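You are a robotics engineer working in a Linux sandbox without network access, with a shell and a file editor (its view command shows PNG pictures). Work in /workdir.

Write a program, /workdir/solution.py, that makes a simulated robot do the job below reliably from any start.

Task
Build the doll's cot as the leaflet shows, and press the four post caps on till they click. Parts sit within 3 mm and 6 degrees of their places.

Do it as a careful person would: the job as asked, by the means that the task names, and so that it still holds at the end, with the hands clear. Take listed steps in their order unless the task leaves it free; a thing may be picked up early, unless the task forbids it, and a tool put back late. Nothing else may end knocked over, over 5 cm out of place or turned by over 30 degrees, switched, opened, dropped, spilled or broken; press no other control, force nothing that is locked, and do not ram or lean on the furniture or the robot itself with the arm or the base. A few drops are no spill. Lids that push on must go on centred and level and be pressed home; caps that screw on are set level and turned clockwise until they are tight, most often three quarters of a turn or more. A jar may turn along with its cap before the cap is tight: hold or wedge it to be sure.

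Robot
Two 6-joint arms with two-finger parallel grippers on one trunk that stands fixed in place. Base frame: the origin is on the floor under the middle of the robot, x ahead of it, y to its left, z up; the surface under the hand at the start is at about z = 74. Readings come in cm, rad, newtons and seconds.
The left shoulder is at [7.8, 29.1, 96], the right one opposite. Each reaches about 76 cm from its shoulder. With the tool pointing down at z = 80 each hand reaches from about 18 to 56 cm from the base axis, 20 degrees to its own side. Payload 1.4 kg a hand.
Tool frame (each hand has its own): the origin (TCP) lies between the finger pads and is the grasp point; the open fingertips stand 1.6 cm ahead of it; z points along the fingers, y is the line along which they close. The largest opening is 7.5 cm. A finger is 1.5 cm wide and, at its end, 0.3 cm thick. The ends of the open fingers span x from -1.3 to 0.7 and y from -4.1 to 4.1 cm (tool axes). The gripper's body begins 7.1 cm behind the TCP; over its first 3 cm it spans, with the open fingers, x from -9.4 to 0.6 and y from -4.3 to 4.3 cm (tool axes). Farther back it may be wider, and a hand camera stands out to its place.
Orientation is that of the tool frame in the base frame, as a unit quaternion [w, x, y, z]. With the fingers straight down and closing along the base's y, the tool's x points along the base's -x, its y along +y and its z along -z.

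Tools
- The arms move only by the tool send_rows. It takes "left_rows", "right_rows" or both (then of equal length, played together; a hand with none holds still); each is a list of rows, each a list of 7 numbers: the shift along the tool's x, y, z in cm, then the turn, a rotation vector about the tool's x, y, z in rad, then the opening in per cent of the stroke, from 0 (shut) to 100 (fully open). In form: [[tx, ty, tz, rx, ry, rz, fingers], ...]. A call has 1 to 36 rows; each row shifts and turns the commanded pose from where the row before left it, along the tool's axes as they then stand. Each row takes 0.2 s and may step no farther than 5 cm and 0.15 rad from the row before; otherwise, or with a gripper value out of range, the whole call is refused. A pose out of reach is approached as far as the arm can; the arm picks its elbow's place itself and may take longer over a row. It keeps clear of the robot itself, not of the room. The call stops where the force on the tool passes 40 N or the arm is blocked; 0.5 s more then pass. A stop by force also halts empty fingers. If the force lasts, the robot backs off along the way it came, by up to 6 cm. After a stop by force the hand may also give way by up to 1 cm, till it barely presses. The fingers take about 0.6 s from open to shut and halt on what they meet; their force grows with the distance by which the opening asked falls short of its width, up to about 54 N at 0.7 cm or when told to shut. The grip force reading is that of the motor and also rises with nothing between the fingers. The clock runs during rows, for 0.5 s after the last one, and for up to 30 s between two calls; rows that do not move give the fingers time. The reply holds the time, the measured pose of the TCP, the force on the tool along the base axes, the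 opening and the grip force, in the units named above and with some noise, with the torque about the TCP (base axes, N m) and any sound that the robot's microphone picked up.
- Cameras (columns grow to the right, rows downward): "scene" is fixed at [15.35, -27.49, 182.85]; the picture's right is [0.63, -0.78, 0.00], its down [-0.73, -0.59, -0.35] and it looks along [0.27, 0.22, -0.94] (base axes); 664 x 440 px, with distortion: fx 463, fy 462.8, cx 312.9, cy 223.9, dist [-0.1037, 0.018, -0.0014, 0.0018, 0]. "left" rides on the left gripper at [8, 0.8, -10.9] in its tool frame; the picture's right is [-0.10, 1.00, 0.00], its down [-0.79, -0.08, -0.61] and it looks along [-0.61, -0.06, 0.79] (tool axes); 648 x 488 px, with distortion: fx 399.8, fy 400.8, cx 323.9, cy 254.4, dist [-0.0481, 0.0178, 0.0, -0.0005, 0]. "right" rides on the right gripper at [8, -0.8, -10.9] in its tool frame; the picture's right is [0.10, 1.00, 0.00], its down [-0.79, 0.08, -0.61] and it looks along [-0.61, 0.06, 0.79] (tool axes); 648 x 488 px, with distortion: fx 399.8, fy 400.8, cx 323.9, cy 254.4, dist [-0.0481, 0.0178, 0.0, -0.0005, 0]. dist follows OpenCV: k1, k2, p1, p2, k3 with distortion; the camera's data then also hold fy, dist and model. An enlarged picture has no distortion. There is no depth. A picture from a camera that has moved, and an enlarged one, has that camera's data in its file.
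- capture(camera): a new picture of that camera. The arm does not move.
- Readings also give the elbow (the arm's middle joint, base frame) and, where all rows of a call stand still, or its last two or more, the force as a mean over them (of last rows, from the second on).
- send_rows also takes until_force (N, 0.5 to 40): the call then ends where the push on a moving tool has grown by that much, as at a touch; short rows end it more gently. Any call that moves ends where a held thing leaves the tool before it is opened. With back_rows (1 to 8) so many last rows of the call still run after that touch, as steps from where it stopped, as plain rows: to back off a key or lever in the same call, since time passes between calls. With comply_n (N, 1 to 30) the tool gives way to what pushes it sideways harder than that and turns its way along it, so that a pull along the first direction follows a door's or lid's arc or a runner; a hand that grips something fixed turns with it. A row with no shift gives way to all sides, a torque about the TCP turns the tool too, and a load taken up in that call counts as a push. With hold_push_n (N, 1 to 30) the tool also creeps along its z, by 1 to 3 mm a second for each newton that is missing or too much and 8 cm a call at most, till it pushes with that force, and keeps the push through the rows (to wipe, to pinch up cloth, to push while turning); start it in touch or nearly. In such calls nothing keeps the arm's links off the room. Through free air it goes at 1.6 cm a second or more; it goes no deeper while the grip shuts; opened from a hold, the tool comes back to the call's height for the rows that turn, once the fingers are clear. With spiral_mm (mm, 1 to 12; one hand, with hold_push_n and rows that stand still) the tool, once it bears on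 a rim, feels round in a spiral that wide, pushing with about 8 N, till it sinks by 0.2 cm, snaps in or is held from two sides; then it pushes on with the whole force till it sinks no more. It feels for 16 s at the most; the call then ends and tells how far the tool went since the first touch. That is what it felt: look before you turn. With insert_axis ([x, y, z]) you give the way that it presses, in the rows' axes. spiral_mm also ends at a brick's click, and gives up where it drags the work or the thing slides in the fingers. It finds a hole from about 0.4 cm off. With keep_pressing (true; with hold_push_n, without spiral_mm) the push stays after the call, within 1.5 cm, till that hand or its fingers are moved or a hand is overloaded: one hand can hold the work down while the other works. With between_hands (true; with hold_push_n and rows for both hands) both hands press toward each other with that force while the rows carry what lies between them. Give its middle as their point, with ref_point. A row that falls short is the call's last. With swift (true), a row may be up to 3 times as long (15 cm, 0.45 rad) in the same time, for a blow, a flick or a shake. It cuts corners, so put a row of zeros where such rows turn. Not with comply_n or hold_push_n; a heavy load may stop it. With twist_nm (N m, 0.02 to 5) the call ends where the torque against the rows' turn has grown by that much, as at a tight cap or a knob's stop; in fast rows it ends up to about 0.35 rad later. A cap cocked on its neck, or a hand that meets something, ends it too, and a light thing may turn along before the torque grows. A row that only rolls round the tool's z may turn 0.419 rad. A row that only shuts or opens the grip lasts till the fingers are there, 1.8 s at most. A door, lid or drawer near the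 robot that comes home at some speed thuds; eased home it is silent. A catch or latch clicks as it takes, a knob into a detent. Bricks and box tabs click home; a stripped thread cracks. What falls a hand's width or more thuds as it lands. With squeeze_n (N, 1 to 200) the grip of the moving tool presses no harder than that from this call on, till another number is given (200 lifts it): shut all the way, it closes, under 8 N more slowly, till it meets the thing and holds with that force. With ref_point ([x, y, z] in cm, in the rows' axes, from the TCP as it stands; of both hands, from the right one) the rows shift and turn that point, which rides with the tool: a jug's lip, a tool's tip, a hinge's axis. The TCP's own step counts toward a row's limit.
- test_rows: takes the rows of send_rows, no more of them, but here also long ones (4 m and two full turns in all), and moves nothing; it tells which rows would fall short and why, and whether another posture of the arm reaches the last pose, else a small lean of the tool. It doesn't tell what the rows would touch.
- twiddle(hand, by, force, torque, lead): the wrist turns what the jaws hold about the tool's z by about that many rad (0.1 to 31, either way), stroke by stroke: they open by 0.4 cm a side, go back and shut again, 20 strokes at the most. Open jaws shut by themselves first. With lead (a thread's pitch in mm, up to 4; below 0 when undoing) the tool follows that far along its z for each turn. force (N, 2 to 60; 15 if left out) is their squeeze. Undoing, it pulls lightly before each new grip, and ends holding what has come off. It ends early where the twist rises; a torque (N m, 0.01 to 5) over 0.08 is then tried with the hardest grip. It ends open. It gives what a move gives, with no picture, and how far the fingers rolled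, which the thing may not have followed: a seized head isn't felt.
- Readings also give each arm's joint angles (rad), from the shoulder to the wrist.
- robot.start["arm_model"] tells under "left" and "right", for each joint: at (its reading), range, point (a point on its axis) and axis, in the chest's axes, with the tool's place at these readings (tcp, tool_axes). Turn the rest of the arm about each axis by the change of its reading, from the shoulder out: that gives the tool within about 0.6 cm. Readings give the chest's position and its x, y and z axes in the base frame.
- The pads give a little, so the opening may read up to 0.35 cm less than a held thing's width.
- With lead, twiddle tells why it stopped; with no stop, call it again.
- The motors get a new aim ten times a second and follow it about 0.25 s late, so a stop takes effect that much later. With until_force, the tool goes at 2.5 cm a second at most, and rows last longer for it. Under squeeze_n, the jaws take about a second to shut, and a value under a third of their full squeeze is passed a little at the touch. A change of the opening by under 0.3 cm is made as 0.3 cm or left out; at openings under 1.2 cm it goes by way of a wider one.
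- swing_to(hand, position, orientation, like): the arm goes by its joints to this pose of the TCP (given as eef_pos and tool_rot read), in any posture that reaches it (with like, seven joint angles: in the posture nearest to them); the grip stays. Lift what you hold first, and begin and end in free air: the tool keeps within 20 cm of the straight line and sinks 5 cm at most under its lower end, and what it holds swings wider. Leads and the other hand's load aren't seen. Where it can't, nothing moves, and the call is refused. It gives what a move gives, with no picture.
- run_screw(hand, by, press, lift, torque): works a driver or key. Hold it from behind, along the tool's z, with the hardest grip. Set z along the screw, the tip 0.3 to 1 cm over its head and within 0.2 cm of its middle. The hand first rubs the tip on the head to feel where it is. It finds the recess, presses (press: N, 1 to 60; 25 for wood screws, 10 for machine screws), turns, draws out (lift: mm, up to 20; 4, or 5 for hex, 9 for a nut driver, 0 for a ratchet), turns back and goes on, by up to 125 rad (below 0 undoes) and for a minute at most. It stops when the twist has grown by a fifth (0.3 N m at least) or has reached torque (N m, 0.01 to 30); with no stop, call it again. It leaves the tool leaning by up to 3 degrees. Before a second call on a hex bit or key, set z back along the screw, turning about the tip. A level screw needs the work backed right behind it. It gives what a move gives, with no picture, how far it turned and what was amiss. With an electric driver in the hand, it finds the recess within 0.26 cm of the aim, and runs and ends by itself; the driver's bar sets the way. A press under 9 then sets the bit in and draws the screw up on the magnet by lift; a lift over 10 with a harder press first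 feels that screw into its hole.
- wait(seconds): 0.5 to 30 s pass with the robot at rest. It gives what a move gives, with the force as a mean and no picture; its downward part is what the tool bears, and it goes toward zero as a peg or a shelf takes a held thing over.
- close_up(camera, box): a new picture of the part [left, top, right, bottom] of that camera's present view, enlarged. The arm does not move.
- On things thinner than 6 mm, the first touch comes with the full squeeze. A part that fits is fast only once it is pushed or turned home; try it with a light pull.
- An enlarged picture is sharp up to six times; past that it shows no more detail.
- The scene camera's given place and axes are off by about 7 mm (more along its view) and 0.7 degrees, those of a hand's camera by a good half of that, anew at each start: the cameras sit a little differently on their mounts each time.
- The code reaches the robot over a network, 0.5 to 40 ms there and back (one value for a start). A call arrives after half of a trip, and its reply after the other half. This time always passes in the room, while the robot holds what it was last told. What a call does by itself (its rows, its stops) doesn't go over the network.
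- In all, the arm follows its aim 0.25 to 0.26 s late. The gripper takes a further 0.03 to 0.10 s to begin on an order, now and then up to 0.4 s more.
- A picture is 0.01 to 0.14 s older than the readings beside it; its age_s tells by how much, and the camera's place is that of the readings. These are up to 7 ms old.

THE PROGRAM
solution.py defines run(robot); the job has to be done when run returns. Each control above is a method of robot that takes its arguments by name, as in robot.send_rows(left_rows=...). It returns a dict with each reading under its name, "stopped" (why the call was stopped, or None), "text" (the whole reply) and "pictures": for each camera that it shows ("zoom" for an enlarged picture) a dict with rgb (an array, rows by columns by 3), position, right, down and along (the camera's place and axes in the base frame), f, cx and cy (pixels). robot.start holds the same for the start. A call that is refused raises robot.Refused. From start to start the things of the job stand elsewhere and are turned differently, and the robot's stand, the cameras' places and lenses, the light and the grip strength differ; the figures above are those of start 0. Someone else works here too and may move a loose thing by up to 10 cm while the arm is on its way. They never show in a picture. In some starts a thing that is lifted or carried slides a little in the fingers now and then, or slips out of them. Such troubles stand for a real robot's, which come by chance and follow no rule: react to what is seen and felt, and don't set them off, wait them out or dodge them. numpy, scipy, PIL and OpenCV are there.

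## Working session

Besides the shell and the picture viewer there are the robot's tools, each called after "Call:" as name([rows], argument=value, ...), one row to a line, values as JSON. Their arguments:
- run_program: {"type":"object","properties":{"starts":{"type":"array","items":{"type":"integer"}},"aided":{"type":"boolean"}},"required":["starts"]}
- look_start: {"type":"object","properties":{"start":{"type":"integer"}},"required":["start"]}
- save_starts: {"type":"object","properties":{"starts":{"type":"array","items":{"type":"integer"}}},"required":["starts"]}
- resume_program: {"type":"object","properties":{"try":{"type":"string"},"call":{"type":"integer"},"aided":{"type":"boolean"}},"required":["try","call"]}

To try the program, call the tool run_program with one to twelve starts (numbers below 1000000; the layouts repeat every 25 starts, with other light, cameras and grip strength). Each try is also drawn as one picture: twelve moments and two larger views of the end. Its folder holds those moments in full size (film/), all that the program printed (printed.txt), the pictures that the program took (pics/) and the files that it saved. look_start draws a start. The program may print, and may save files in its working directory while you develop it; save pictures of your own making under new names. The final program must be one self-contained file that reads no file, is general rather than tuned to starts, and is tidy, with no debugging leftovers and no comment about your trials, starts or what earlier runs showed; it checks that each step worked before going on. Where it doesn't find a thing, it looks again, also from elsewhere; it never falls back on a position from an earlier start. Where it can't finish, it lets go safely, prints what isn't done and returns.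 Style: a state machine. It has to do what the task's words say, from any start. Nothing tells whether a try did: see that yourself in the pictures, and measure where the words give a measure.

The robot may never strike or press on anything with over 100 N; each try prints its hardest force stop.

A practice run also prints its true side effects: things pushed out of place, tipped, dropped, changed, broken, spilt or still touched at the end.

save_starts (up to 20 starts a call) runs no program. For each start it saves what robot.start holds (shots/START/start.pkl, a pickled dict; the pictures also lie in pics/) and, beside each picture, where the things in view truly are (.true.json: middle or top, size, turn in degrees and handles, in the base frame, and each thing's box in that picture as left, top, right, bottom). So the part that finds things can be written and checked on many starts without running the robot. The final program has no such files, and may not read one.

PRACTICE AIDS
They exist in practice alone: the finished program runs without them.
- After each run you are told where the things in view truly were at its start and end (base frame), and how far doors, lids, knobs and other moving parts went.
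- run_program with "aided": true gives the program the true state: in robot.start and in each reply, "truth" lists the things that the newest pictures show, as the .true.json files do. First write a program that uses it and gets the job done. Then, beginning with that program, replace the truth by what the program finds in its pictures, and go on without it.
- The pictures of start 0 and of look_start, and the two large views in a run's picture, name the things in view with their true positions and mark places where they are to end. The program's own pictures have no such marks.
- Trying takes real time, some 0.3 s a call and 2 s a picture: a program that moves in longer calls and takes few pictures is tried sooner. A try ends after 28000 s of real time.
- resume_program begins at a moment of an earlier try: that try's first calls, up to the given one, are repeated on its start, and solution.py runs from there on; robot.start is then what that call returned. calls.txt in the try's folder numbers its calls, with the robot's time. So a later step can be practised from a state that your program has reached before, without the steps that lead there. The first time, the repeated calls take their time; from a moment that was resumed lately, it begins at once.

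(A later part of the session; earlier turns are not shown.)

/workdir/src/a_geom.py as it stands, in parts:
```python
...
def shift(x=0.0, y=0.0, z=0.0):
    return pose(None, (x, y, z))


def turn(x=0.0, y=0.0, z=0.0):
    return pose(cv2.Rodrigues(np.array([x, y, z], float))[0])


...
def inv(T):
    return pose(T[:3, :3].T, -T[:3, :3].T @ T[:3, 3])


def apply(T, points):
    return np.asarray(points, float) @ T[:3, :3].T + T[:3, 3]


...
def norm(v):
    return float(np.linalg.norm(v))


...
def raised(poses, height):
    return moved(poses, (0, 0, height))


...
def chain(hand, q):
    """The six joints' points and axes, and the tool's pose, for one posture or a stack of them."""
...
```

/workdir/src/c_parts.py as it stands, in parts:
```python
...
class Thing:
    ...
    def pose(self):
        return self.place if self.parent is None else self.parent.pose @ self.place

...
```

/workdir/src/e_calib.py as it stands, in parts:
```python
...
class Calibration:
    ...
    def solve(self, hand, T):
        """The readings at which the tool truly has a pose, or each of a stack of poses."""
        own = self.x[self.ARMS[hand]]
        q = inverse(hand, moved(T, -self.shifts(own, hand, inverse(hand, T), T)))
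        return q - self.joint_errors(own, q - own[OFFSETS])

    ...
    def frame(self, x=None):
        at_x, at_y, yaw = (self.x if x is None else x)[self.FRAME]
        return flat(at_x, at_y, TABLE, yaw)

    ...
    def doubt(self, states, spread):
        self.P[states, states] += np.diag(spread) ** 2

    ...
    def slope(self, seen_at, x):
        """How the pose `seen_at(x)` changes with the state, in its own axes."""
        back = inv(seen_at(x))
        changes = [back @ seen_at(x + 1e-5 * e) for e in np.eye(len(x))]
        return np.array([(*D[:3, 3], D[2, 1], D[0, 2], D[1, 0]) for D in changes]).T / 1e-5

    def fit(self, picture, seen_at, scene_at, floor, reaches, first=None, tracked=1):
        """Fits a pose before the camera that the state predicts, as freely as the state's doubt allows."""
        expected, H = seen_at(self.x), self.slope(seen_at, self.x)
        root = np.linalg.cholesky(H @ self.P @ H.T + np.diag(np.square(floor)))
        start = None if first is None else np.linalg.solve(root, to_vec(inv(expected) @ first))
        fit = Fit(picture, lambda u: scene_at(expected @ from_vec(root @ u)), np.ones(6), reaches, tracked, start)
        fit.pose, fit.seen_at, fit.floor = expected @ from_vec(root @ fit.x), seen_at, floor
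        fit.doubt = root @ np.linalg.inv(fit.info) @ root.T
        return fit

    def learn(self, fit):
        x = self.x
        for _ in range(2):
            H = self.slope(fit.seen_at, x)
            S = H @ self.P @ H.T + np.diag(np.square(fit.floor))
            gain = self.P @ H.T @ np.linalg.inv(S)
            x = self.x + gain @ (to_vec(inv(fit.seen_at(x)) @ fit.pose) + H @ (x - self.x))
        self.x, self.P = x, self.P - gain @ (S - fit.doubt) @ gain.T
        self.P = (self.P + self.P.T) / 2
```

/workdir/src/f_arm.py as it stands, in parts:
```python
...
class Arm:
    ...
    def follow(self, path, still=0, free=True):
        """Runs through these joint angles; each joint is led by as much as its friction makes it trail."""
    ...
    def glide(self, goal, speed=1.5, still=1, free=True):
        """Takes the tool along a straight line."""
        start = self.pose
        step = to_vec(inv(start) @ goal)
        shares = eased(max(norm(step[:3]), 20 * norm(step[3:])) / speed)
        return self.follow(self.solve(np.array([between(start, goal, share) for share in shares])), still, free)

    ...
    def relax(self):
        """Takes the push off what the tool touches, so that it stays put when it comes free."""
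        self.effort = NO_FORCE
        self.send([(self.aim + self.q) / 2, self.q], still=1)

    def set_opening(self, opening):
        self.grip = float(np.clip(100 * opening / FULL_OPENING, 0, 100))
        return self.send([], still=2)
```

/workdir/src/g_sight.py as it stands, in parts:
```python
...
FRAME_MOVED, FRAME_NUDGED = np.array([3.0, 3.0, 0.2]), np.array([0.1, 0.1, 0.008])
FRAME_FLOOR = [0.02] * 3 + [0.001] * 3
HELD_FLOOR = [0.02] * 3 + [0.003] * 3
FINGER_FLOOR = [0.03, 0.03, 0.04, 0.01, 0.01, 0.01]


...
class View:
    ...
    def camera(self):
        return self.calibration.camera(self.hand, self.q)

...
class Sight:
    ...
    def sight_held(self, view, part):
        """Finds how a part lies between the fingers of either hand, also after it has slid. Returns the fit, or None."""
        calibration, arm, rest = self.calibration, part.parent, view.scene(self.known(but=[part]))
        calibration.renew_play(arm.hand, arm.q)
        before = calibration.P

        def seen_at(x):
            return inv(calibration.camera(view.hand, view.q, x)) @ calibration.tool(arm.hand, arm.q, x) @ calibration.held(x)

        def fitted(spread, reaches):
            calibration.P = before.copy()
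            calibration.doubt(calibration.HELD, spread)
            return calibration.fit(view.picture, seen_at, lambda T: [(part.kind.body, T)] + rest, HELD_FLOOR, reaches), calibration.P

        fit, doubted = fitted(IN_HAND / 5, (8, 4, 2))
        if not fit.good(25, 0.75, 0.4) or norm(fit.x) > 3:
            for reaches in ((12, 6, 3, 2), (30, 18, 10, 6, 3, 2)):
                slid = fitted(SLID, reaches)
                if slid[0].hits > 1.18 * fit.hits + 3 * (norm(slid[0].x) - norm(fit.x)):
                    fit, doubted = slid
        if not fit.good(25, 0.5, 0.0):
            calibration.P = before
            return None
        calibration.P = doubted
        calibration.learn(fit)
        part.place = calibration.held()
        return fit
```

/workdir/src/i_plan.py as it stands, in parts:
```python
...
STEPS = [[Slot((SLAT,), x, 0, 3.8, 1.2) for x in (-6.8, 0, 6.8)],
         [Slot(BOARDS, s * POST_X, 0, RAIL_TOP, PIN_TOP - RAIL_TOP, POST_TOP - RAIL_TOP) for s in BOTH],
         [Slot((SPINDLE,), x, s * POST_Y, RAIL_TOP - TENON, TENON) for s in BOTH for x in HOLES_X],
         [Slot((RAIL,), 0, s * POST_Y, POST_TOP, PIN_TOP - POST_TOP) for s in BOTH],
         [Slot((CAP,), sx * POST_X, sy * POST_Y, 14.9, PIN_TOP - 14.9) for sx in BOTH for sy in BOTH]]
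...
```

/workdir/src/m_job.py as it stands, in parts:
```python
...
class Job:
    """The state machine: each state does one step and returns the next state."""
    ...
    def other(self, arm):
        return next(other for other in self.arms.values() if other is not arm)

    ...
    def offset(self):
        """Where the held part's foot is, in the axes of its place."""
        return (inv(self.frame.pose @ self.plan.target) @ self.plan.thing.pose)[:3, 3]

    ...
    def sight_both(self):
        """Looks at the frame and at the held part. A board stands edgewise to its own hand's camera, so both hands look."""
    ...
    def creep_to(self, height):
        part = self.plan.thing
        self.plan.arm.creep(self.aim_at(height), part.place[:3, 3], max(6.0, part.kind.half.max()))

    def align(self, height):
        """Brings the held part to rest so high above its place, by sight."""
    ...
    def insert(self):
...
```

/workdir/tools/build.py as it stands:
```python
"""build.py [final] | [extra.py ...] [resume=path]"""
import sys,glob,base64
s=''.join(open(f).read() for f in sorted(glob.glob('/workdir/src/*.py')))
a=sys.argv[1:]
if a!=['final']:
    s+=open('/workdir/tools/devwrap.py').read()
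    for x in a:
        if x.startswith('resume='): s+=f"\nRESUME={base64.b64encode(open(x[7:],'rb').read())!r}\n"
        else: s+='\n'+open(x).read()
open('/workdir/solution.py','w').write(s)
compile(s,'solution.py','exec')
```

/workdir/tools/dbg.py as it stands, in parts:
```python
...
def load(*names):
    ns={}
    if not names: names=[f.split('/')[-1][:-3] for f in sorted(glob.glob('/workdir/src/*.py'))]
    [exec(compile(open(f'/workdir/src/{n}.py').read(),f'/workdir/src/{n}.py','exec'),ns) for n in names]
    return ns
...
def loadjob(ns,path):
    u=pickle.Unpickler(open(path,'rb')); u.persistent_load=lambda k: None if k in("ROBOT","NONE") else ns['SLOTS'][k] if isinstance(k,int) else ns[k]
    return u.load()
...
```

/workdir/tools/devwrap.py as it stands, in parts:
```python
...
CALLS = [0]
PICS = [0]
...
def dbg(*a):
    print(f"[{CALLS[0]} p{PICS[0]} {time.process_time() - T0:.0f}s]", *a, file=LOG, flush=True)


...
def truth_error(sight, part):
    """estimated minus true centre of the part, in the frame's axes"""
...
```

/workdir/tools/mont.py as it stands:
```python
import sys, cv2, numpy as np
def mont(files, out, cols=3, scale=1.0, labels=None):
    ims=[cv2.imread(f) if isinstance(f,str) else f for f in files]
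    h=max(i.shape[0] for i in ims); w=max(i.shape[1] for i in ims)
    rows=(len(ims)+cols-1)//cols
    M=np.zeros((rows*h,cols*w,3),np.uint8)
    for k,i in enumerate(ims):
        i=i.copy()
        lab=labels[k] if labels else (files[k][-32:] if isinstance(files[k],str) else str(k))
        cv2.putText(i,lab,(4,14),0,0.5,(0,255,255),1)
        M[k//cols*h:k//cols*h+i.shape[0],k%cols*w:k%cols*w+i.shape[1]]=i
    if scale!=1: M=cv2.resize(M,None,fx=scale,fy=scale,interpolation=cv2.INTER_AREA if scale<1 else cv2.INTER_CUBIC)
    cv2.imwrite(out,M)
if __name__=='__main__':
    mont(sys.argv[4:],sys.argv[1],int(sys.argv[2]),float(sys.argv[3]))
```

```bash
cd /workdir && python3 tools/brief.py runs/018_start5 runs/018_start6 runs/018_start22 runs/018_start15 2>&1 | cut -c1-260 | grep -v "spindle\|cap" ; tail -25 runs/018_start5/log.txt | cut -c1-250; cat tools/dbg.py; cat /tmp/t10.py
```

```text
runs/018_start5
 <survey> <calibrate>
48/p19 right slat [58. -43.] to [6.8 -0. 3.8] pitch 0.45 cost 2.6 : [-0.03,-0.12,0.] P-0.5 H0.29 H0.25 H0.09 placed[-0.02,-0.12,0.]),0)
79/p23 right footboard [51. -2.] to [11.9 0. 5. ] pitch 0.60 cost 1.3 : [-0.14,-0.1,-0.09] P-1.7 H-0.25 placed[-0.04,-0.09,0.02]),0)
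123/p31 right headboard [50. 6.] to [-11.9 -0. 5. ] pitch 0.60 cost 2.2 : [-0.05,-0.03,0.] P-1.6 H-0.11 placed[-0.05,0.06,-0.]),0)
runs/018_start6
 <survey> <calibrate>
48/p19 right slat [43. -59.] to [-6.8 -0. 3.8] pitch 0.45 cost 1.8 :
51/p20 right slat [44. -39.] to [0. 0. 3.8] pitch 0.00 cost 1.1 : [-0.02,-0.11,-0.06] P-1.3 H-0.07 placed[-0.,-0.1,0.]),0)
77/p24 right footboard [42. 4.] to [-11.9 0. 5. ] pitch 0.30 cost 1.7 : [-0.06,-0.05,-0.05] P-1.5 H-0.05 placed[-0.1,-0.01,0.02]),0)
119/p32 left headboard [44. 11.] to [11.9 -0. 5. ] pitch 0.60 cost 1.9 : [0.12,-0.14,-0.05] P-0.2 [0.08,-0.14,-0.14] P-0.2 [0.17,-0.22,-0.12] P-0.2 [0.17,-0.17,-0.16] P-0.2 [0.1,-0.19,-0.15] P-0.3 [0.22,-0.17,-0.11] P-0.2 [0.17,-0.22,-0.24] P-0.3 !!<run_path>.
runs/018_start22
 <survey> <calibrate>
48/p19 right slat [53. -42.] to [6.8 -0. 3.8] pitch 0.45 cost 2.8 : [0.06,-0.14,-0.05] P-0.5 H0.25 H-0.17 placed[-0.,-0.,0.]),0)
75/p23 right slat [46. -70.] to [-0. 0. 3.8] pitch 0.60 cost 2.3 : [0.01,-0.12,-0.03] P-1.1 H-0.21 placed[0.,-0.1,0.]),0)
106/p27 left headboard [50. 10.] to [11.9 -0. 5. ] pitch 1.05 cost 2.0 : [0.13,-0.07,-0.09] P-0.3 [0.09,-0.05,-0.08] P-0.4 [0.21,-0.05,-0.21] P-0.4 [0.19,-0.1,-0.14] P-0.5 H-0.37 placed[1.21,0.46,-0.]),3)
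230/p59 right footboard [49. 2.] to [-11.9 0. 5. ] pitch 0.30 cost 2.5 : [-0.02,-0.08,-0.03] P-1.7 H-0.22 placed[0.02,-0.02,0.02]),0)
608/p119 right top rail [38. -55.] to [0. -6.4 13.5] pitch 0.00 cost 1.8 : [-0.03,0.03,0.17] P-2.1 H0.12 H-0.00 placed[0.04,0.01,-0.1]),0)
641/p124 right top rail [29. -57.] to [0. 6.4 13.5] pitch 0.00 cost 1.5 : [-0.05,0.08,0.06] P-1.6 H-0.02 placed[-0.04,-0.01,0.]),0)
runs/018_start15
 <survey> <calibrate>
47/p19 right slat [43. -30.] to [-0. -0. 3.8] pitch 0.15 cost 1.6 : [-0.01,0.04,-0.05] P-1.3 H-0.08 placed[0.,-0.,0.]),0)
74/p23 right slat [55. -36.] to [-6.8 0. 3.8] pitch 0.45 cost 1.9 : [0.04,0.13,-0.06] P-1.3 H0.03 placed[0.09,0.14,0.]),0)
116/p29 left headboard [56. 21.] to [11.9 -0. 5. ] pitch 1.20 cost 3.3 : [0.04,-0.14,-0.01] P-1.4 H-0.28 placed[0.08,0.15,-0.]),0)
181/p43 left footboard [52. 14.] to [-11.9 -0. 5. ] pitch 0.45 cost 1.4 : [0.05,-0.08,-0.02] P-1.0 H-0.11 placed[-0.06,-0.05,0.02]),0)
[170 p39 29s] frame in 39 left 533 0.89 0.88 0.26 x=0.4 [ 37.047 -24.949   1.354]
[170 p39 29s] placed 72 0.86 [ 0.002 -0.003  0.101 -0.021  0.001 -0.002] (array([-0.05,  0.06, -0.  ]), 0)
[170 p39 29s] == choose
[170 p39 29s] == take right spindle [35.  3.] to [ 6.9 -6.4  3.8] pitch 0.15 at [0.  0.  8.8] cost 1.6
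[173 p39 30s] TEXT ["right hand out of reach, approached as far as the arm can: row 6 (row 6: the arm would meet the robot's body; short by 1.5 cm and 0.0 rad)"]
[174 p39 30s] Traceback (most recent call last):
  File "solution.py", line 1824, in run
    state = job.step(state) if hasattr(job, "step") else state()
                                                         ~~~~~^^
  File "solution.py", line 1572, in take
    self.travel(arm, start)
    ~~~~~~~~~~~^^^^^^^^^^^^
  File "solution.py", line 1489, in travel
    arm.swing(route(arm, goal, balls, self.obstacles(arm)))
    ~~~~~~~~~^^^^^^^^^^^^^^^^^^^^^^^^^^^^^^^^^^^^^^^^^^^^^^
  File "solution.py", line 933, in swing
    return self.follow(path, still=1)
           ~~~~~~~~~~~^^^^^^^^^^^^^^^
  File "solution.py", line 919, in follow
    words = self.send(aims, still)
  File "solution.py", line 899, in send
    raise Trouble(f"the {self.hand} arm {reply['stopped'] or 'fell short'}")
<run_path>.Trouble: the right arm fell short

[174 p39 30s] end
import cv2, numpy as np, pickle, json, sys, glob
sys.path.insert(0,'/workdir/tools')
from mont import mont
np.set_printoptions(precision=3,suppress=True,linewidth=170)
def load(*names):
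    ns={}
    if not names: names=[f.split('/')[-1][:-3] for f in sorted(glob.glob('/workdir/src/*.py'))]
    [exec(compile(open(f'/workdir/src/{n}.py').read(),f'/workdir/src/{n}.py','exec'),ns) for n in names]
    return ns
def loadpic(path):
    d=json.load(open(path.replace('.png','.json'))); d['rgb']=cv2.imread(path)[:,:,::-1]; return d
def draw(ns,pic,scene,outlines=(),k=2,wire=True):
    im=cv2.resize(pic.rgb[:,:,::-1].astype(np.uint8),None,fx=k,fy=k,interpolation=cv2.INTER_CUBIC)
    P=lambda p:(int(round((p[0]+0.5)*k-0.5)),int(round((p[1]+0.5)*k-0.5)))
    if wire:
      for body,T in scene:
        if not len(body.samples): continue
        pts=ns['apply'](T,body.samples[:,:3]); px=pic.project(pts); ok=pic.inside(px)&(pts[:,2]>1)
        n=body.samples[:,6:].reshape(-1,2,3)@T[:3,:3].T; fc=np.einsum('nij,nj->ni',n,pts)<0
        ok&=(fc[:,0]!=fc[:,1])|((n[:,0]*n[:,1]).sum(1)<0.8)
        d,_=ns['cast'](scene,ns['unit'](pts[ok])); vis=d>np.linalg.norm(pts[ok],axis=1)-0.1
        for p in px[ok][vis]: cv2.circle(im,P(p),1,(255,255,0),-1)
    for o in outlines:
        m=np.full(len(o.points),9.); m[o.found]=abs(o.misses(scene[o.index][1]))[o.found]
        px=pic.project(ns['apply'](scene[o.index][1],o.points))
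        for p,e in zip(px,m): cv2.circle(im,P(p),1,(0,255,0) if e<1 else (0,0,255),-1)
    return im
import io
def loadjob(ns,path):
    u=pickle.Unpickler(open(path,'rb')); u.persistent_load=lambda k: None if k in("ROBOT","NONE") else ns['SLOTS'][k] if isinstance(k,int) else ns[k]
    return u.load()
def truth_of(s):
    th={}
    for c in ['scene','left','right']:
        for t in json.load(open(f'/workdir/shots/{s%25}/pics/000_{c}.true.json'))['things']: th[(t['name'],tuple(t['centre']))]=t
    return list(th.values())
def runpic(run,n):
    fs=sorted(glob.glob(f'/workdir/runs/{run}/pics/*.png')); return fs[n]
def views_of(ns,d,cal):
    fs=[f for f in sorted(glob.glob(d+'/pics/*.png'),key=lambda f:int(f.split('/')[-1].split('_')[0])) if not f.split('/')[-1].startswith('000')]
    V=pickle.load(open(d+'/views.pk','rb'))
    def get(n):
        v=[v for v in V if v['pic']==n][0]
        w=ns['View'](cal,v['hand'],v['q'],v['opening'],ns['Picture'](loadpic(fs[n-1]),v['grey'])); w.truth=v['truth']; w.number=n; return w
    return get
def restore(ns,d,n,state=None):
    """job as it was just before picture n was used; the view"""
    V=pickle.load(open(d+'/views.pk','rb')); v=[v for v in V if v['pic']==n][0]
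    fs=sorted(f for f in glob.glob(d+'/state_[0-9]*.pk') if int(f.split('/')[-1].split('_')[1])<v['call'])
    import os; fs.sort(key=os.path.getmtime)
    job,_,_=loadjob(ns,state or fs[-1]); job.calibration.x=v['x'].copy()
    if 'P' in v: job.calibration.P=v['P'].copy(); job.calibration.gripped=v['gripped']; job.link.readings=v['readings']
    else:
        T=ns['forward'](v['hand'],v['q']); x,y,z,w=ns['Rotation'].from_matrix(T[:3,:3]).as_quat()
        job.link.readings=dict(job.link.readings); job.link.readings.update({v['hand']+'_eef_pos':T[:3,3],v['hand']+'_tool_rot':[w,x,y,z]})
    job.sight.frame.place=job.calibration.frame()
    for t in job.sight.kit:
        if isinstance(t.parent,ns['Arm']): t.place=job.calibration.held()
    return job,views_of(ns,d,job.calibration)(n)
def spyfits(ns):
    fits=[]; init=ns['Fit'].__init__
    def f(self,*a,**k):
        init(self,*a,**k); fits.append(self); print('   fit',self.count,self.hits,round(self.share,2),round(self.colour,2),round(self.support,2),self.x.round(2))
    ns['Fit'].__init__=f; return fits
import sys,time; sys.path.insert(0,'/workdir/tools')
from dbg import *
ns=load(); globals().update(ns)
L=pickle.load(open('/workdir/layouts.pk','rb'))
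class R: start=pickle.load(open('/workdir/shots/0/start.pkl','rb'))
def mkjob(s):
    job=Job(R)
    for t,p in zip(job.sight.kit,L[s]): t.place=p
    job.calibration.put_frame(job.frame.place,.1)
    return job
if __name__=='__main__':
  F0=flat(0,0,74,0); A,B=STEPS[1]
  FREE={(slot,k):gap_costs('right',F0@slot.place@GRASPS[k].poses,slot.heights,GRASPS[k].widths+2*RELEASE,[Thing(FRAME,F0)]+[Thing(HEADBOARD,F0@o.place) for o in (A,B) if o is not slot]) for slot in (A,B) for k in BOARDS}
  for s in sorted(L):
    job=mkjob(s); kit=job.sight.kit; t0=time.time(); F=job.frame.pose
    pts=np.vstack([apply(t.pose,t.kind.body.corners[t.kind.body.corners[:,2]<1])[:,:2] for t in kit if t.parent is None])
    hull=ConvexHull(pts).equations
    sites=np.array([flat(x,y,74,a) for x in np.arange(24,62,2.) for y in np.arange(-36,24,2.) for a in np.arange(12)*math.pi/12])
    legs=np.array([(sx*POST_X,sy*POST_Y,0,1) for sx in BOTH for sy in BOTH])
    P=(legs@sites.transpose(0,2,1))[...,:2]
    sites=sites[((P@hull[:,:2].T+hull[:,2]).max((1,2))<-0.5)]
    foot=np.array([(x,y,1.2,1.6) for x in np.linspace(-POST_X,POST_X,9) for y in np.linspace(-POST_Y,POST_Y,5)])
    fixed=[t for t in kit if t.kind in(STAND,RACK,LEAFLET,HEADBOARD,FOOTBOARD)]
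    sites=np.vstack([F[None],sites[clearance(sites,foot,fixed)>1.5]])
    put={}; take={}
    for h,arm in job.arms.items():
      for k in BOARDS:
        t=[t for t in kit if t.kind is k][0]; g=GRASPS[k]
        take[h,k]=grasp_costs(arm,k,t.pose,job.sight.known(but=[t])).min(1)+g.costs
        for slot in (A,B):
            put[h,k,slot]=(reach_costs(arm,sites[:,None,None]@(slot.place@g.poses),slot.heights)+FREE[slot,k]).min(2)
    direct={(k,slot):np.min([(put[h,k,slot]+take[h,k]).min(1) for h in SIDE],0) for k in BOARDS for slot in (A,B)}
    both=np.minimum(direct[HEADBOARD,A]+direct[FOOTBOARD,B],direct[HEADBOARD,B]+direct[FOOTBOARD,A])
    rel={(k,a):(put['right',k,a]+put['right',k,b]).min(1) for k in BOARDS for a,b in((A,B),(B,A))}
    relay=np.min([direct[k1,a]+rel[k1,a]+direct[k2,a] for k1,k2 in (BOARDS,BOARDS[::-1]) for a in (A,B)],0)
    anyput={(k,slot):np.min([put[h,k,slot].min(1) for h in SIDE],0) for k in BOARDS for slot in (A,B)}
    hand=np.minimum(anyput[HEADBOARD,A]+anyput[FOOTBOARD,B],anyput[HEADBOARD,B]+anyput[FOOTBOARD,A])
    d=np.linalg.norm(sites[:,:2,3]-F[:2,3],axis=1); a=abs(wrap(np.arctan2(sites[:,1,0],sites[:,0,0])-yaw_of(F),math.pi))
    out=f"{s:2d} n={len(sites):4d} takes {[int(np.isfinite(take[h,k]).sum()) for h in SIDE for k in BOARDS]}"
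    for name,c in(('direct',both),('relay',relay),('handover',hand)):
        k=(c+.3*d+3*a).argmin()
        out+=f" | {name} "+(f"{np.isfinite(c).sum():4d} d={d[k]:2.0f} a={np.degrees(a[k]):2.0f} c={c[k]:4.1f}" if np.isfinite(c[k]) else "none                 ")
    print(out,flush=True)
```

```bash
cd /workdir && ls runs/018_start5 | grep state | tail -4; tail -5 runs/018_start5/calls.txt | cut -c1-700; cat > /tmp/s1.py <<'E'
import sys; sys.path.insert(0,'/workdir/tools')
from dbg import *
ns=load(); globals().update(ns)
import glob
job,_,_=loadjob(ns,'/workdir/runs/018_start5/state_0170_take.pk')
for h,a in job.arms.items(): print(h,a.q,a.pose[:3,3], chain(h,a.q)[0][2:5])
job2,_,_=loadjob(ns,'/workdir/runs/018_start5/state_end.pk')
for h,a in job2.arms.items(): print(h,a.q,a.pose[:3,3], chain(h,a.q)[0][2:5])
E
python3 /tmp/s1.py
```

```text
state_0138_insert.pk
state_0170_choose.pk
state_0170_take.pk
state_end.pk
170 287.7 s capture
171 293.9 s send_rows
172 295.0 s send_rows
173 296.9 s send_rows
174 297.6 s swing_to
left [ 1.108  0.312  0.961  1.305  1.547 -0.023] [ 23.43   -7.948 111.393] [[ 10.52   20.95  121.122]
 [ 20.201   1.566 134.036]
 [ 21.966  -1.967 127.779]]
right [-0.244 -0.263  2.388  0.413  1.544  0.025] [ 34.183 -36.596  91.223] [[  1.278 -28.824 121.491]
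 [ 24.558 -34.622 113.702]
 [ 28.634 -35.637 107.61 ]]
left [-0.451  0.07   1.67   1.44   1.599  0.038] [ 27.629  40.551 100.043] [[  9.465  31.679 122.335]
 [ 32.11   42.648 124.108]
 [ 31.851  42.522 116.714]]
right [-0.27  -0.613  2.483  0.666  1.527  0.004] [ 27.221 -35.143  93.657] [[ -6.704 -26.482 117.597]
 [ 17.562 -33.202 116.101]
 [ 21.62  -34.325 110.016]]
```

```bash
cd /workdir && ls runs | tr '\n' ' '; cat > /tmp/mv.py <<'E'
import pickle,glob,numpy as np,sys
for d in sorted(glob.glob('/workdir/runs/*')):
    try: V=pickle.load(open(d+'/views.pk','rb'))
    except Exception as e: continue
    last={}; out=[]
    for v in V:
        for t in v['truth'] or []:
            k=t.get('id',t['name']); 
            c=np.array(t['centre'])
            if k in last and np.linalg.norm(c-last[k][0])>0.8 and abs(c[2]-last[k][0][2])<0.15 and sum(u['name']==t['name'] for u in v['truth'])==1 and t['name'] in('cot frame',):
                out.append(f"{k} p{last[k][1]}->p{v['pic']} {last[k][0][:2]}->{c[:2]} yaw {last[k][2]}->{t['yaw']}")
            last[k]=(c,v['pic'],t['yaw'])
    if out: print(d[-12:],out)
print(V[0]['truth'][:3])
E
python3 /tmp/mv.py; grep -n "change\|==" runs/018_start6/log.txt | head -12 | cut -c1-200
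```

```text
002_start1 004_start8 006_start8 007_start0 007_start19 007_start25 007_start7 008_start16 008_start24 008_start6 008_start8 009_start12 009_start9 010_start12 010_start9 011_start34 011_start9 012_start24 013_start0 013_start1 013_start2 013_start3 014_start10 014_start11 014_start4 014_start5 014_start6 014_start7 014_start8 014_start9 015_start12 015_start13 015_start14 015_start15 015_start16 015_start17 015_start18 015_start19 015_start20 015_start21 015_start22 015_start23 016_start22 016_start9 017_start15 017_start22 017_start5 017_start6 018_start15 018_start22 018_start5 018_start6 019_start22 020_start22 s/014_start6 ['cot frame p23->p24 [ 42.1 -14.1]->[ 36.  -14.1] yaw 91.0->90.0']
[{'name': 'cot frame', 'centre': [42.1, -24.3, 82.0], 'size': [26.0, 15.0, 16.0], 'yaw': -87.0, 'tilt': 0, 'foot_top_z': [74.0, 90.0]}, {'name': 'bed slat', 'centre': [60.5, -59.3, 74.5], 'size': [3.6, 10.4, 1.0], 'yaw': -140.0, 'tilt': 0, 'foot_top_z': [74.0, 75.0]}, {'name': 'bed slat', 'centre': [42.1, -24.3, 78.3], 'size': [3.6, 10.4, 1.0], 'yaw': -87.0, 'tilt': 0, 'foot_top_z': [77.8, 78.8]}]
1:[0 p0 0s] == survey
13:[28 p11 25s] == calibrate
22:[48 p19 28s] == choose
23:[48 p19 28s] == take right slat [ 43. -59.] to [-6.8 -0.   3.8] pitch 0.45 at [0.  0.  1.8] cost 1.8
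25:[51 p20 29s] change [-6.505 -1.642 -0.262  0.001  0.    -0.113]
26:[51 p20 29s] == choose
27:[51 p20 29s] == take right slat [ 44. -39.] to [0.  0.  3.8] pitch 0.00 at [0.  0.  1.8] cost 1.1
29:[54 p21 29s] change [ 0.278  0.147 -0.102  0.001 -0.     0.003]
30:[54 p21 29s] == grip
33:[60 p21 29s] == carry
34:[62 p21 30s] == insert
49:[77 p24 31s] == choose
```

```bash
cd /workdir && python3 - <<'E'
import re
p='src/e_calib.py'; s=open(p).read()
s=s.replace('''        """Fits a pose before the camera that the state predicts, as freely as the state's doubt allows."""
        expected, H = seen_at(self.x), self.slope(seen_at, self.x)
        root = np.linalg.cholesky(H @ self.P @ H.T + np.diag(np.square(floor)))
''','''        """Fits a pose before the camera that the state predicts, as freely as the state's doubt allows.

        `floor` is what no picture can tell: a shift, a turn, and a share of the distance from the camera.
        """
        expected, H = seen_at(self.x), self.slope(seen_at, self.x)
        farther = floor[2] * np.r_[inv(expected)[:3, 3], 0, 0, 0]
        floor = np.diag(np.repeat(floor[:2], 3) ** 2) + np.outer(farther, farther)
        root = np.linalg.cholesky(H @ self.P @ H.T + floor)
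''').replace("S = H @ self.P @ H.T + np.diag(np.square(fit.floor))","S = H @ self.P @ H.T + fit.floor")
open(p,'w').write(s)
p='src/g_sight.py'; s=open(p).read()
s=s.replace('''FRAME_FLOOR = [0.02] * 3 + [0.001] * 3
HELD_FLOOR = [0.02] * 3 + [0.003] * 3
FINGER_FLOOR = [0.03, 0.03, 0.04, 0.01, 0.01, 0.01]
''','''FRAME_FLOOR, FINGER_FLOOR = (0.02, 0.001, 0.0), (0.03, 0.01, 0.002)
HELD_FLOOR, WATCHED_FLOOR = (0.02, 0.003, 0.0), (0.03, 0.004, 0.02)
''')
s=s.replace('''        before = calibration.P

''','''        before, floor = calibration.P, HELD_FLOOR if view.hand == arm.hand else WATCHED_FLOOR

''').replace("+ rest, HELD_FLOOR, reaches), calibration.P","+ rest, floor, reaches), calibration.P")
open(p,'w').write(s)
E
cat > exp/board.py <<'E'
def cocked(x=0.0, y=0.0, roll=0.0, yaw=0.0):
    return shift(x, y - 5.75) @ turn(x=roll) @ turn(z=yaw) @ shift(y=5.75)

Job.askew = np.eye(4)
def aim_at(self, height):
    return raised(self.frame.pose @ self.plan.target @ self.askew, height) @ inv(self.plan.thing.place)
Job.aim_at = aim_at
def corners(self):
    return apply(inv(self.frame.pose @ self.plan.target) @ self.plan.thing.pose, [(0, -5.75, -8.5), (0, 5.75, -8.5)]).ravel()
_watch = Job.watch
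def watch(self, arm, part):
    arm.set_opening(7.5); _watch(self, arm, part)
Job.watch = watch
TRIALS = [(0,0,0,1),(0,0,.2,1),(0,0,-.2,1),(0,.2,0,1),(0,-.2,0,1),(.15,.15,0,1),(-.15,-.15,0,1),(.25,0,0,1),(-.25,0,0,1),(.15,.15,0,0),(-.15,-.15,0,0),(0,0,0,0)]
def insert(self):
    plan = self.plan
    arm, part, entry = plan.arm, plan.thing, plan.slot.entries[-1]
    self.sight_both()
    self.align(plan.slot.entries[0] + 0.6)
    for ea, eb, ey, rub in TRIALS:
        err = cocked(ea, ey, 0, -(eb - ea) / 11.5)
        self.askew = err @ cocked(0, .12, .04, 0)
        self.align(entry + 0.5)
        dbg("TRIAL", ea, eb, ey, rub, corners(self), truth_error(self.sight, part))
        for stop in (0.3, 0.1, -0.15):
            self.creep_to(entry + stop)
        dbg("  R0", corners(self))
        r = 0.6 * rub
        for keys in ([(-.15,0,.12,.04,0), (-0.35,0,.12,.04,0), (-0.35,r,.12,.04,0), (-.4,0,.12,.04,0), (-0.4,-r,.12,.04,0), (-0.45,0,.12,.04,0)],
                     [(-0.45,0,.12,.04,0), (-0.55,0,-.3,.04,0), (-0.6,0,-.3,.03,.035), (-.65,0,-.3,.02,0), (-0.7,0,-.3,.015,-.035), (-.75,0,-.3,.01,0), (-0.8,0,-.2,0,.035), (-1.0,0,0,0,0)]):
            keys = np.array(keys); path = []
            for a, b in zip(keys, keys[1:]):
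                for k in np.linspace(a, b, 5)[1:]:
                    self.askew = err @ cocked(*k[1:]); path.append(self.aim_at(entry + k[0]))
            arm.follow(arm.solve(np.array(path)), still=1, free=False)
            dbg("  R1", corners(self))
        self.askew = np.eye(4)
        self.calibration.doubt(self.calibration.FRAME, FRAME_NUDGED)
        self.calibration.doubt(self.calibration.HELD, [.1,.02,.1,.003,.03,.003])
        self.sight_both()
        dbg("  R2", corners(self), self.calibration.x[56:59], self.calibration.x[59:], truth_error(self.sight, part))
        arm.relax()
        arm.glide(raised(arm.pose, entry + 1.0 - self.offset()[2]), free=False)
        self.sight_both()
    # self collision map
    arm = self.other(arm)
    return None
Job.insert = insert
del STEPS[0]
END = lambda job: print(CALLS, PICS)
E
python3 tools/build.py exp/board.py
```

```text
(no output)
```

Call:
run_program(starts=[6,22,15,5], aided=true)

```text
start 6: the program ran to its end; ended at 447 s after 333 calls; force stops 0; side effects: cot foot is still touched; picture: runs/021_start6/film.png
truly, at the start (base frame, cm): cot frame middle [42.1, -14.1, 82.0], turned 91.0 degrees; bed slat middle [44.9, -39.0, 74.5], turned -160.0 degrees; bed slat middle [59.3, -48.8, 74.5], turned -53.0 degrees; bed slat middle [43.6, -59.9, 74.5], turned -106.0 degrees; headboard middle [44.0, 11.2, 80.2], turned -102.0 degrees; footboard middle [42.4, 3.7, 78.7], turned -102.0 degrees; cot spindle middle [26.0, 20.0, 80.6], turned 174.0 degrees; cot spindle middle [25.5, 15.5, 80.6], turned 174.0 degrees; cot spindle middle [25.1, 11.1, 80.6], turned 174.0 degrees; cot spindle middle [24.6, 6.6, 80.6], turned 174.0 degrees; cot spindle middle [30.9, 19.5, 80.6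], turned 174.0 degrees; cot spindle middle [30.5, 15.0, 80.6], turned 174.0 degrees; cot spindle middle [30.0, 10.6, 80.6], turned 174.0 degrees; cot spindle middle [29.6, 6.1, 80.6], turned 174.0 degrees; top rail middle [27.3, -42.2, 74.7], turned -95.0 degrees; top rail middle [32.2, -49.4, 74.7], turned -90.0 degrees
truly, at the end (base frame, cm): cot frame middle [42.0, -14.1, 82.0], turned 91.0 degrees; bed slat middle [44.9, -39.0, 74.5], turned -160.0 degrees; bed slat middle [59.3, -48.8, 74.5], turned -53.0 degrees; bed slat middle [43.6, -59.9, 74.5], turned -106.0 degrees; headboard middle [43.9, 11.1, 80.2], turned -102.0 degrees; footboard middle [41.9, -26.0, 92.2], turned -89.0 degrees; cot spindle middle [26.0, 20.0, 80.6], turned 174.0 degrees; cot spindle middle [25.5, 15.5, 80.6], turned 174.0 degrees; cot spindle middle [25.1, 11.1, 80.6], turned 174.0 degrees; cot spindle middle [24.6, 6.6, 80.6], turned 174.0 degrees; cot spindle middle [30.9, 19.5, 80.6], turned 174.0 degrees; cot spindle middle [30.5, 15.0, 80.6], turned 174.0 degrees; cot spindle middle [30.0, 10.6, 80.6], turned 174.0 degrees; cot spindle middle [29.6, 6.1, 80.6], turned 174.0 degrees; top rail middle [27.3, -42.2, 74.7], turned -95.0 degrees; top rail middle [32.2, -49.4, 74.7], turned -90.0 degrees
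[333] [116]

start 22: the program ran to its end; ended at 495 s after 388 calls; force stops 0; side effects: cot head is still touched; picture: runs/021_start22/film.png
truly, at the start (base frame, cm): cot frame middle [41.5, -24.5, 82.0], turned -90.0 degrees; bed slat middle [53.9, -41.3, 74.5], turned -7.0 degrees; bed slat middle [60.5, -59.3, 74.5], turned -140.0 degrees; headboard middle [50.8, 9.9, 80.2], turned -92.0 degrees; footboard middle [50.6, 2.3, 78.7], turned -92.0 degrees; cot spindle middle [34.7, 7.5, 80.6], turned 173.0 degrees; cot spindle middle [34.2, 3.0, 80.6], turned 173.0 degrees; cot spindle middle [33.6, -1.4, 80.6], turned 173.0 degrees; cot spindle middle [33.1, -5.9, 80.6], turned 173.0 degrees; cot spindle middle [39.6, 6.9, 80.6], turned 173.0 degrees; cot spindle middle [39.1, 2.4, 80.6], turned 173.0 degrees; cot spindle middle [38.6, -2.0, 80.6], turned 173.0 degrees; cot spindle middle [38.0, -6.5, 80.6], turned 173.0 degrees; top rail middle [30.3, -57.3, 74.7], turned -89.0 degrees; top rail middle [39.1, -54.9, 74.7], turned 93.0 degrees; post cap middle [27.0, -18.6, 75.2], turned -71.0 degrees
truly, at the end (base frame, cm): cot frame middle [41.4, -24.4, 82.0], turned -89.0 degrees; bed slat middle [60.5, -59.3, 74.5], turned -140.0 degrees; headboard middle [41.5, -13.3, 94.4], turned -90.0 degrees; footboard middle [50.6, 2.2, 78.7], turned -92.0 degrees; cot spindle middle [34.7, 7.5, 80.6], turned 173.0 degrees; cot spindle middle [34.2, 3.0, 80.6], turned 173.0 degrees; cot spindle middle [33.6, -1.4, 80.6], turned 173.0 degrees; cot spindle middle [33.1, -5.9, 80.6], turned 173.0 degrees; cot spindle middle [39.6, 6.9, 80.6], turned 173.0 degrees; cot spindle middle [39.1, 2.4, 80.6], turned 173.0 degrees;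 cot spindle middle [38.6, -2.0, 80.6], turned 173.0 degrees; cot spindle middle [38.0, -6.5, 80.6], turned 173.0 degrees; top rail middle [30.3, -57.3, 74.7], turned -89.0 degrees; top rail middle [39.1, -54.9, 74.7], turned 93.0 degrees; post cap middle [27.0, -18.6, 75.2], turned -71.0 degrees; post cap middle [26.9, 0.2, 75.2], turned 48.0 degrees
[388] [128]

start 15: the program ran to its end; ended at 480 s after 377 calls; force stops 0; side effects: cot head is still touched; picture: runs/021_start15/film.png
truly, at the start (base frame, cm): cot frame middle [46.1, -3.0, 82.0], turned 8.0 degrees; bed slat middle [43.1, -29.5, 74.5], turned -83.0 degrees; bed slat middle [55.6, -35.8, 74.5], turned -109.0 degrees; bed slat middle [43.7, -41.5, 74.5], turned 14.0 degrees; headboard middle [56.3, 21.0, 80.2], turned -119.0 degrees; footboard middle [52.6, 14.3, 78.7], turned -119.0 degrees; cot spindle middle [33.1, 26.6, 80.6], turned 177.0 degrees; cot spindle middle [32.8, 22.1, 80.6], turned 177.0 degrees; cot spindle middle [32.6, 17.6, 80.6], turned 177.0 degrees; cot spindle middle [32.3, 13.1, 80.6], turned 177.0 degrees; cot spindle middle [38.1, 26.3, 80.6], turned 177.0 degrees; cot spindle middle [37.8, 21.8, 80.6], turned 177.0 degrees; cot spindle middle [37.6, 17.3, 80.6], turned 177.0 degrees; cot spindle middle [37.3, 12.8, 80.6], turned 177.0 degrees; top rail middle [34.0, -40.1, 74.7], turned -91.0 degrees; top rail middle [28.9, -42.5, 74.7], turned -91.0 degrees
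truly, at the end (base frame, cm): cot frame middle [46.2, -2.5, 82.0], turned 9.0 degrees; bed slat middle [43.1, -29.5, 74.5], turned -83.0 degrees; bed slat middle [55.6, -35.8, 74.5], turned -109.0 degrees; bed slat middle [43.7, -41.5, 74.5], turned 14.0 degrees; headboard middle [58.5, -0.6, 93.7], turned -171.0 degrees; footboard middle [52.6, 14.3, 78.7], turned -119.0 degrees; cot spindle middle [32.8, 22.1, 80.6], turned 177.0 degrees; cot spindle middle [32.6, 17.6, 80.6], turned 177.0 degrees; cot spindle middle [32.3, 13.1, 80.6], turned 177.0 degrees; cot spindle middle [37.8, 21.8, 80.6], turned 177.0 degrees; cot spindle middle [37.6, 17.3, 80.6], turned 177.0 degrees; cot spindle middle [37.3, 12.8, 80.6], turned 177.0 degrees; top rail middle [34.0, -40.1, 74.7], turned -91.0 degrees; top rail middle [28.9, -42.5, 74.7], turned -91.0 degrees; post cap middle [28.5, -9.7, 75.2], turned 69.0 degrees; post cap middle [22.5, 5.4, 75.2], turned 130.0 degrees
[377] [126]

start 5: the program ran to its end; ended at 471 s after 376 calls; force stops 0; side effects: cot foot is still touched; picture: runs/021_start5/film.png
truly, at the start (base frame, cm): cot frame middle [37.0, -24.7, 82.0], turned -102.0 degrees; bed slat middle [47.3, -46.3, 74.5], turned 63.0 degrees; bed slat middle [58.4, -42.3, 74.5], turned -162.0 degrees; bed slat middle [63.5, -59.7, 74.5], turned 18.0 degrees; headboard middle [50.1, 6.1, 80.2], turned -86.0 degrees; footboard middle [50.7, -1.5, 78.7], turned -86.0 degrees; cot spindle middle [34.6, 16.6, 80.6], turned 180.0 degrees; cot spindle middle [34.6, 12.1, 80.6], turned 180.0 degrees; cot spindle middle [34.6, 7.6, 80.6], turned 180.0 degrees; cot spindle middle [34.6, 3.1, 80.6], turned 180.0 degrees; cot spindle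 middle [39.6, 16.6, 80.6], turned 180.0 degrees; cot spindle middle [39.6, 12.1, 80.6], turned 180.0 degrees; cot spindle middle [39.6, 7.6, 80.6], turned 180.0 degrees; cot spindle middle [39.6, 3.1, 80.6], turned 180.0 degrees; top rail middle [29.7, -56.5, 74.7], turned -96.0 degrees; top rail middle [41.0, -65.4, 74.7], turned 71.0 degrees
truly, at the end (base frame, cm): cot frame middle [36.9, -24.7, 82.0], turned -102.0 degrees; bed slat middle [47.3, -46.3, 74.5], turned 63.0 degrees; bed slat middle [58.4, -42.3, 74.5], turned -162.0 degrees; bed slat middle [63.5, -59.7, 74.5], turned 18.0 degrees; headboard middle [50.1, 6.1, 80.2], turned -85.0 degrees; footboard middle [40.1, -12.1, 93.1], turned -102.0 degrees; cot spindle middle [34.6, 16.6, 80.6], turned 180.0 degrees; cot spindle middle [34.6, 12.1, 80.6], turned 180.0 degrees; cot spindle middle [34.6, 7.6, 80.6], turned 180.0 degrees; cot spindle middle [34.6, 3.1, 80.6], turned 180.0 degrees; cot spindle middle [39.6, 16.6, 80.6], turned 180.0 degrees; cot spindle middle [39.6, 12.1, 80.6], turned 180.0 degrees; cot spindle middle [39.6, 7.6, 80.6], turned 180.0 degrees; cot spindle middle [39.6, 3.1, 80.6], turned 180.0 degrees; top rail middle [29.7, -56.5, 74.7], turned -96.0 degrees; top rail middle [41.0, -65.4, 74.7], turned 71.0 degrees
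[376] [126]
```

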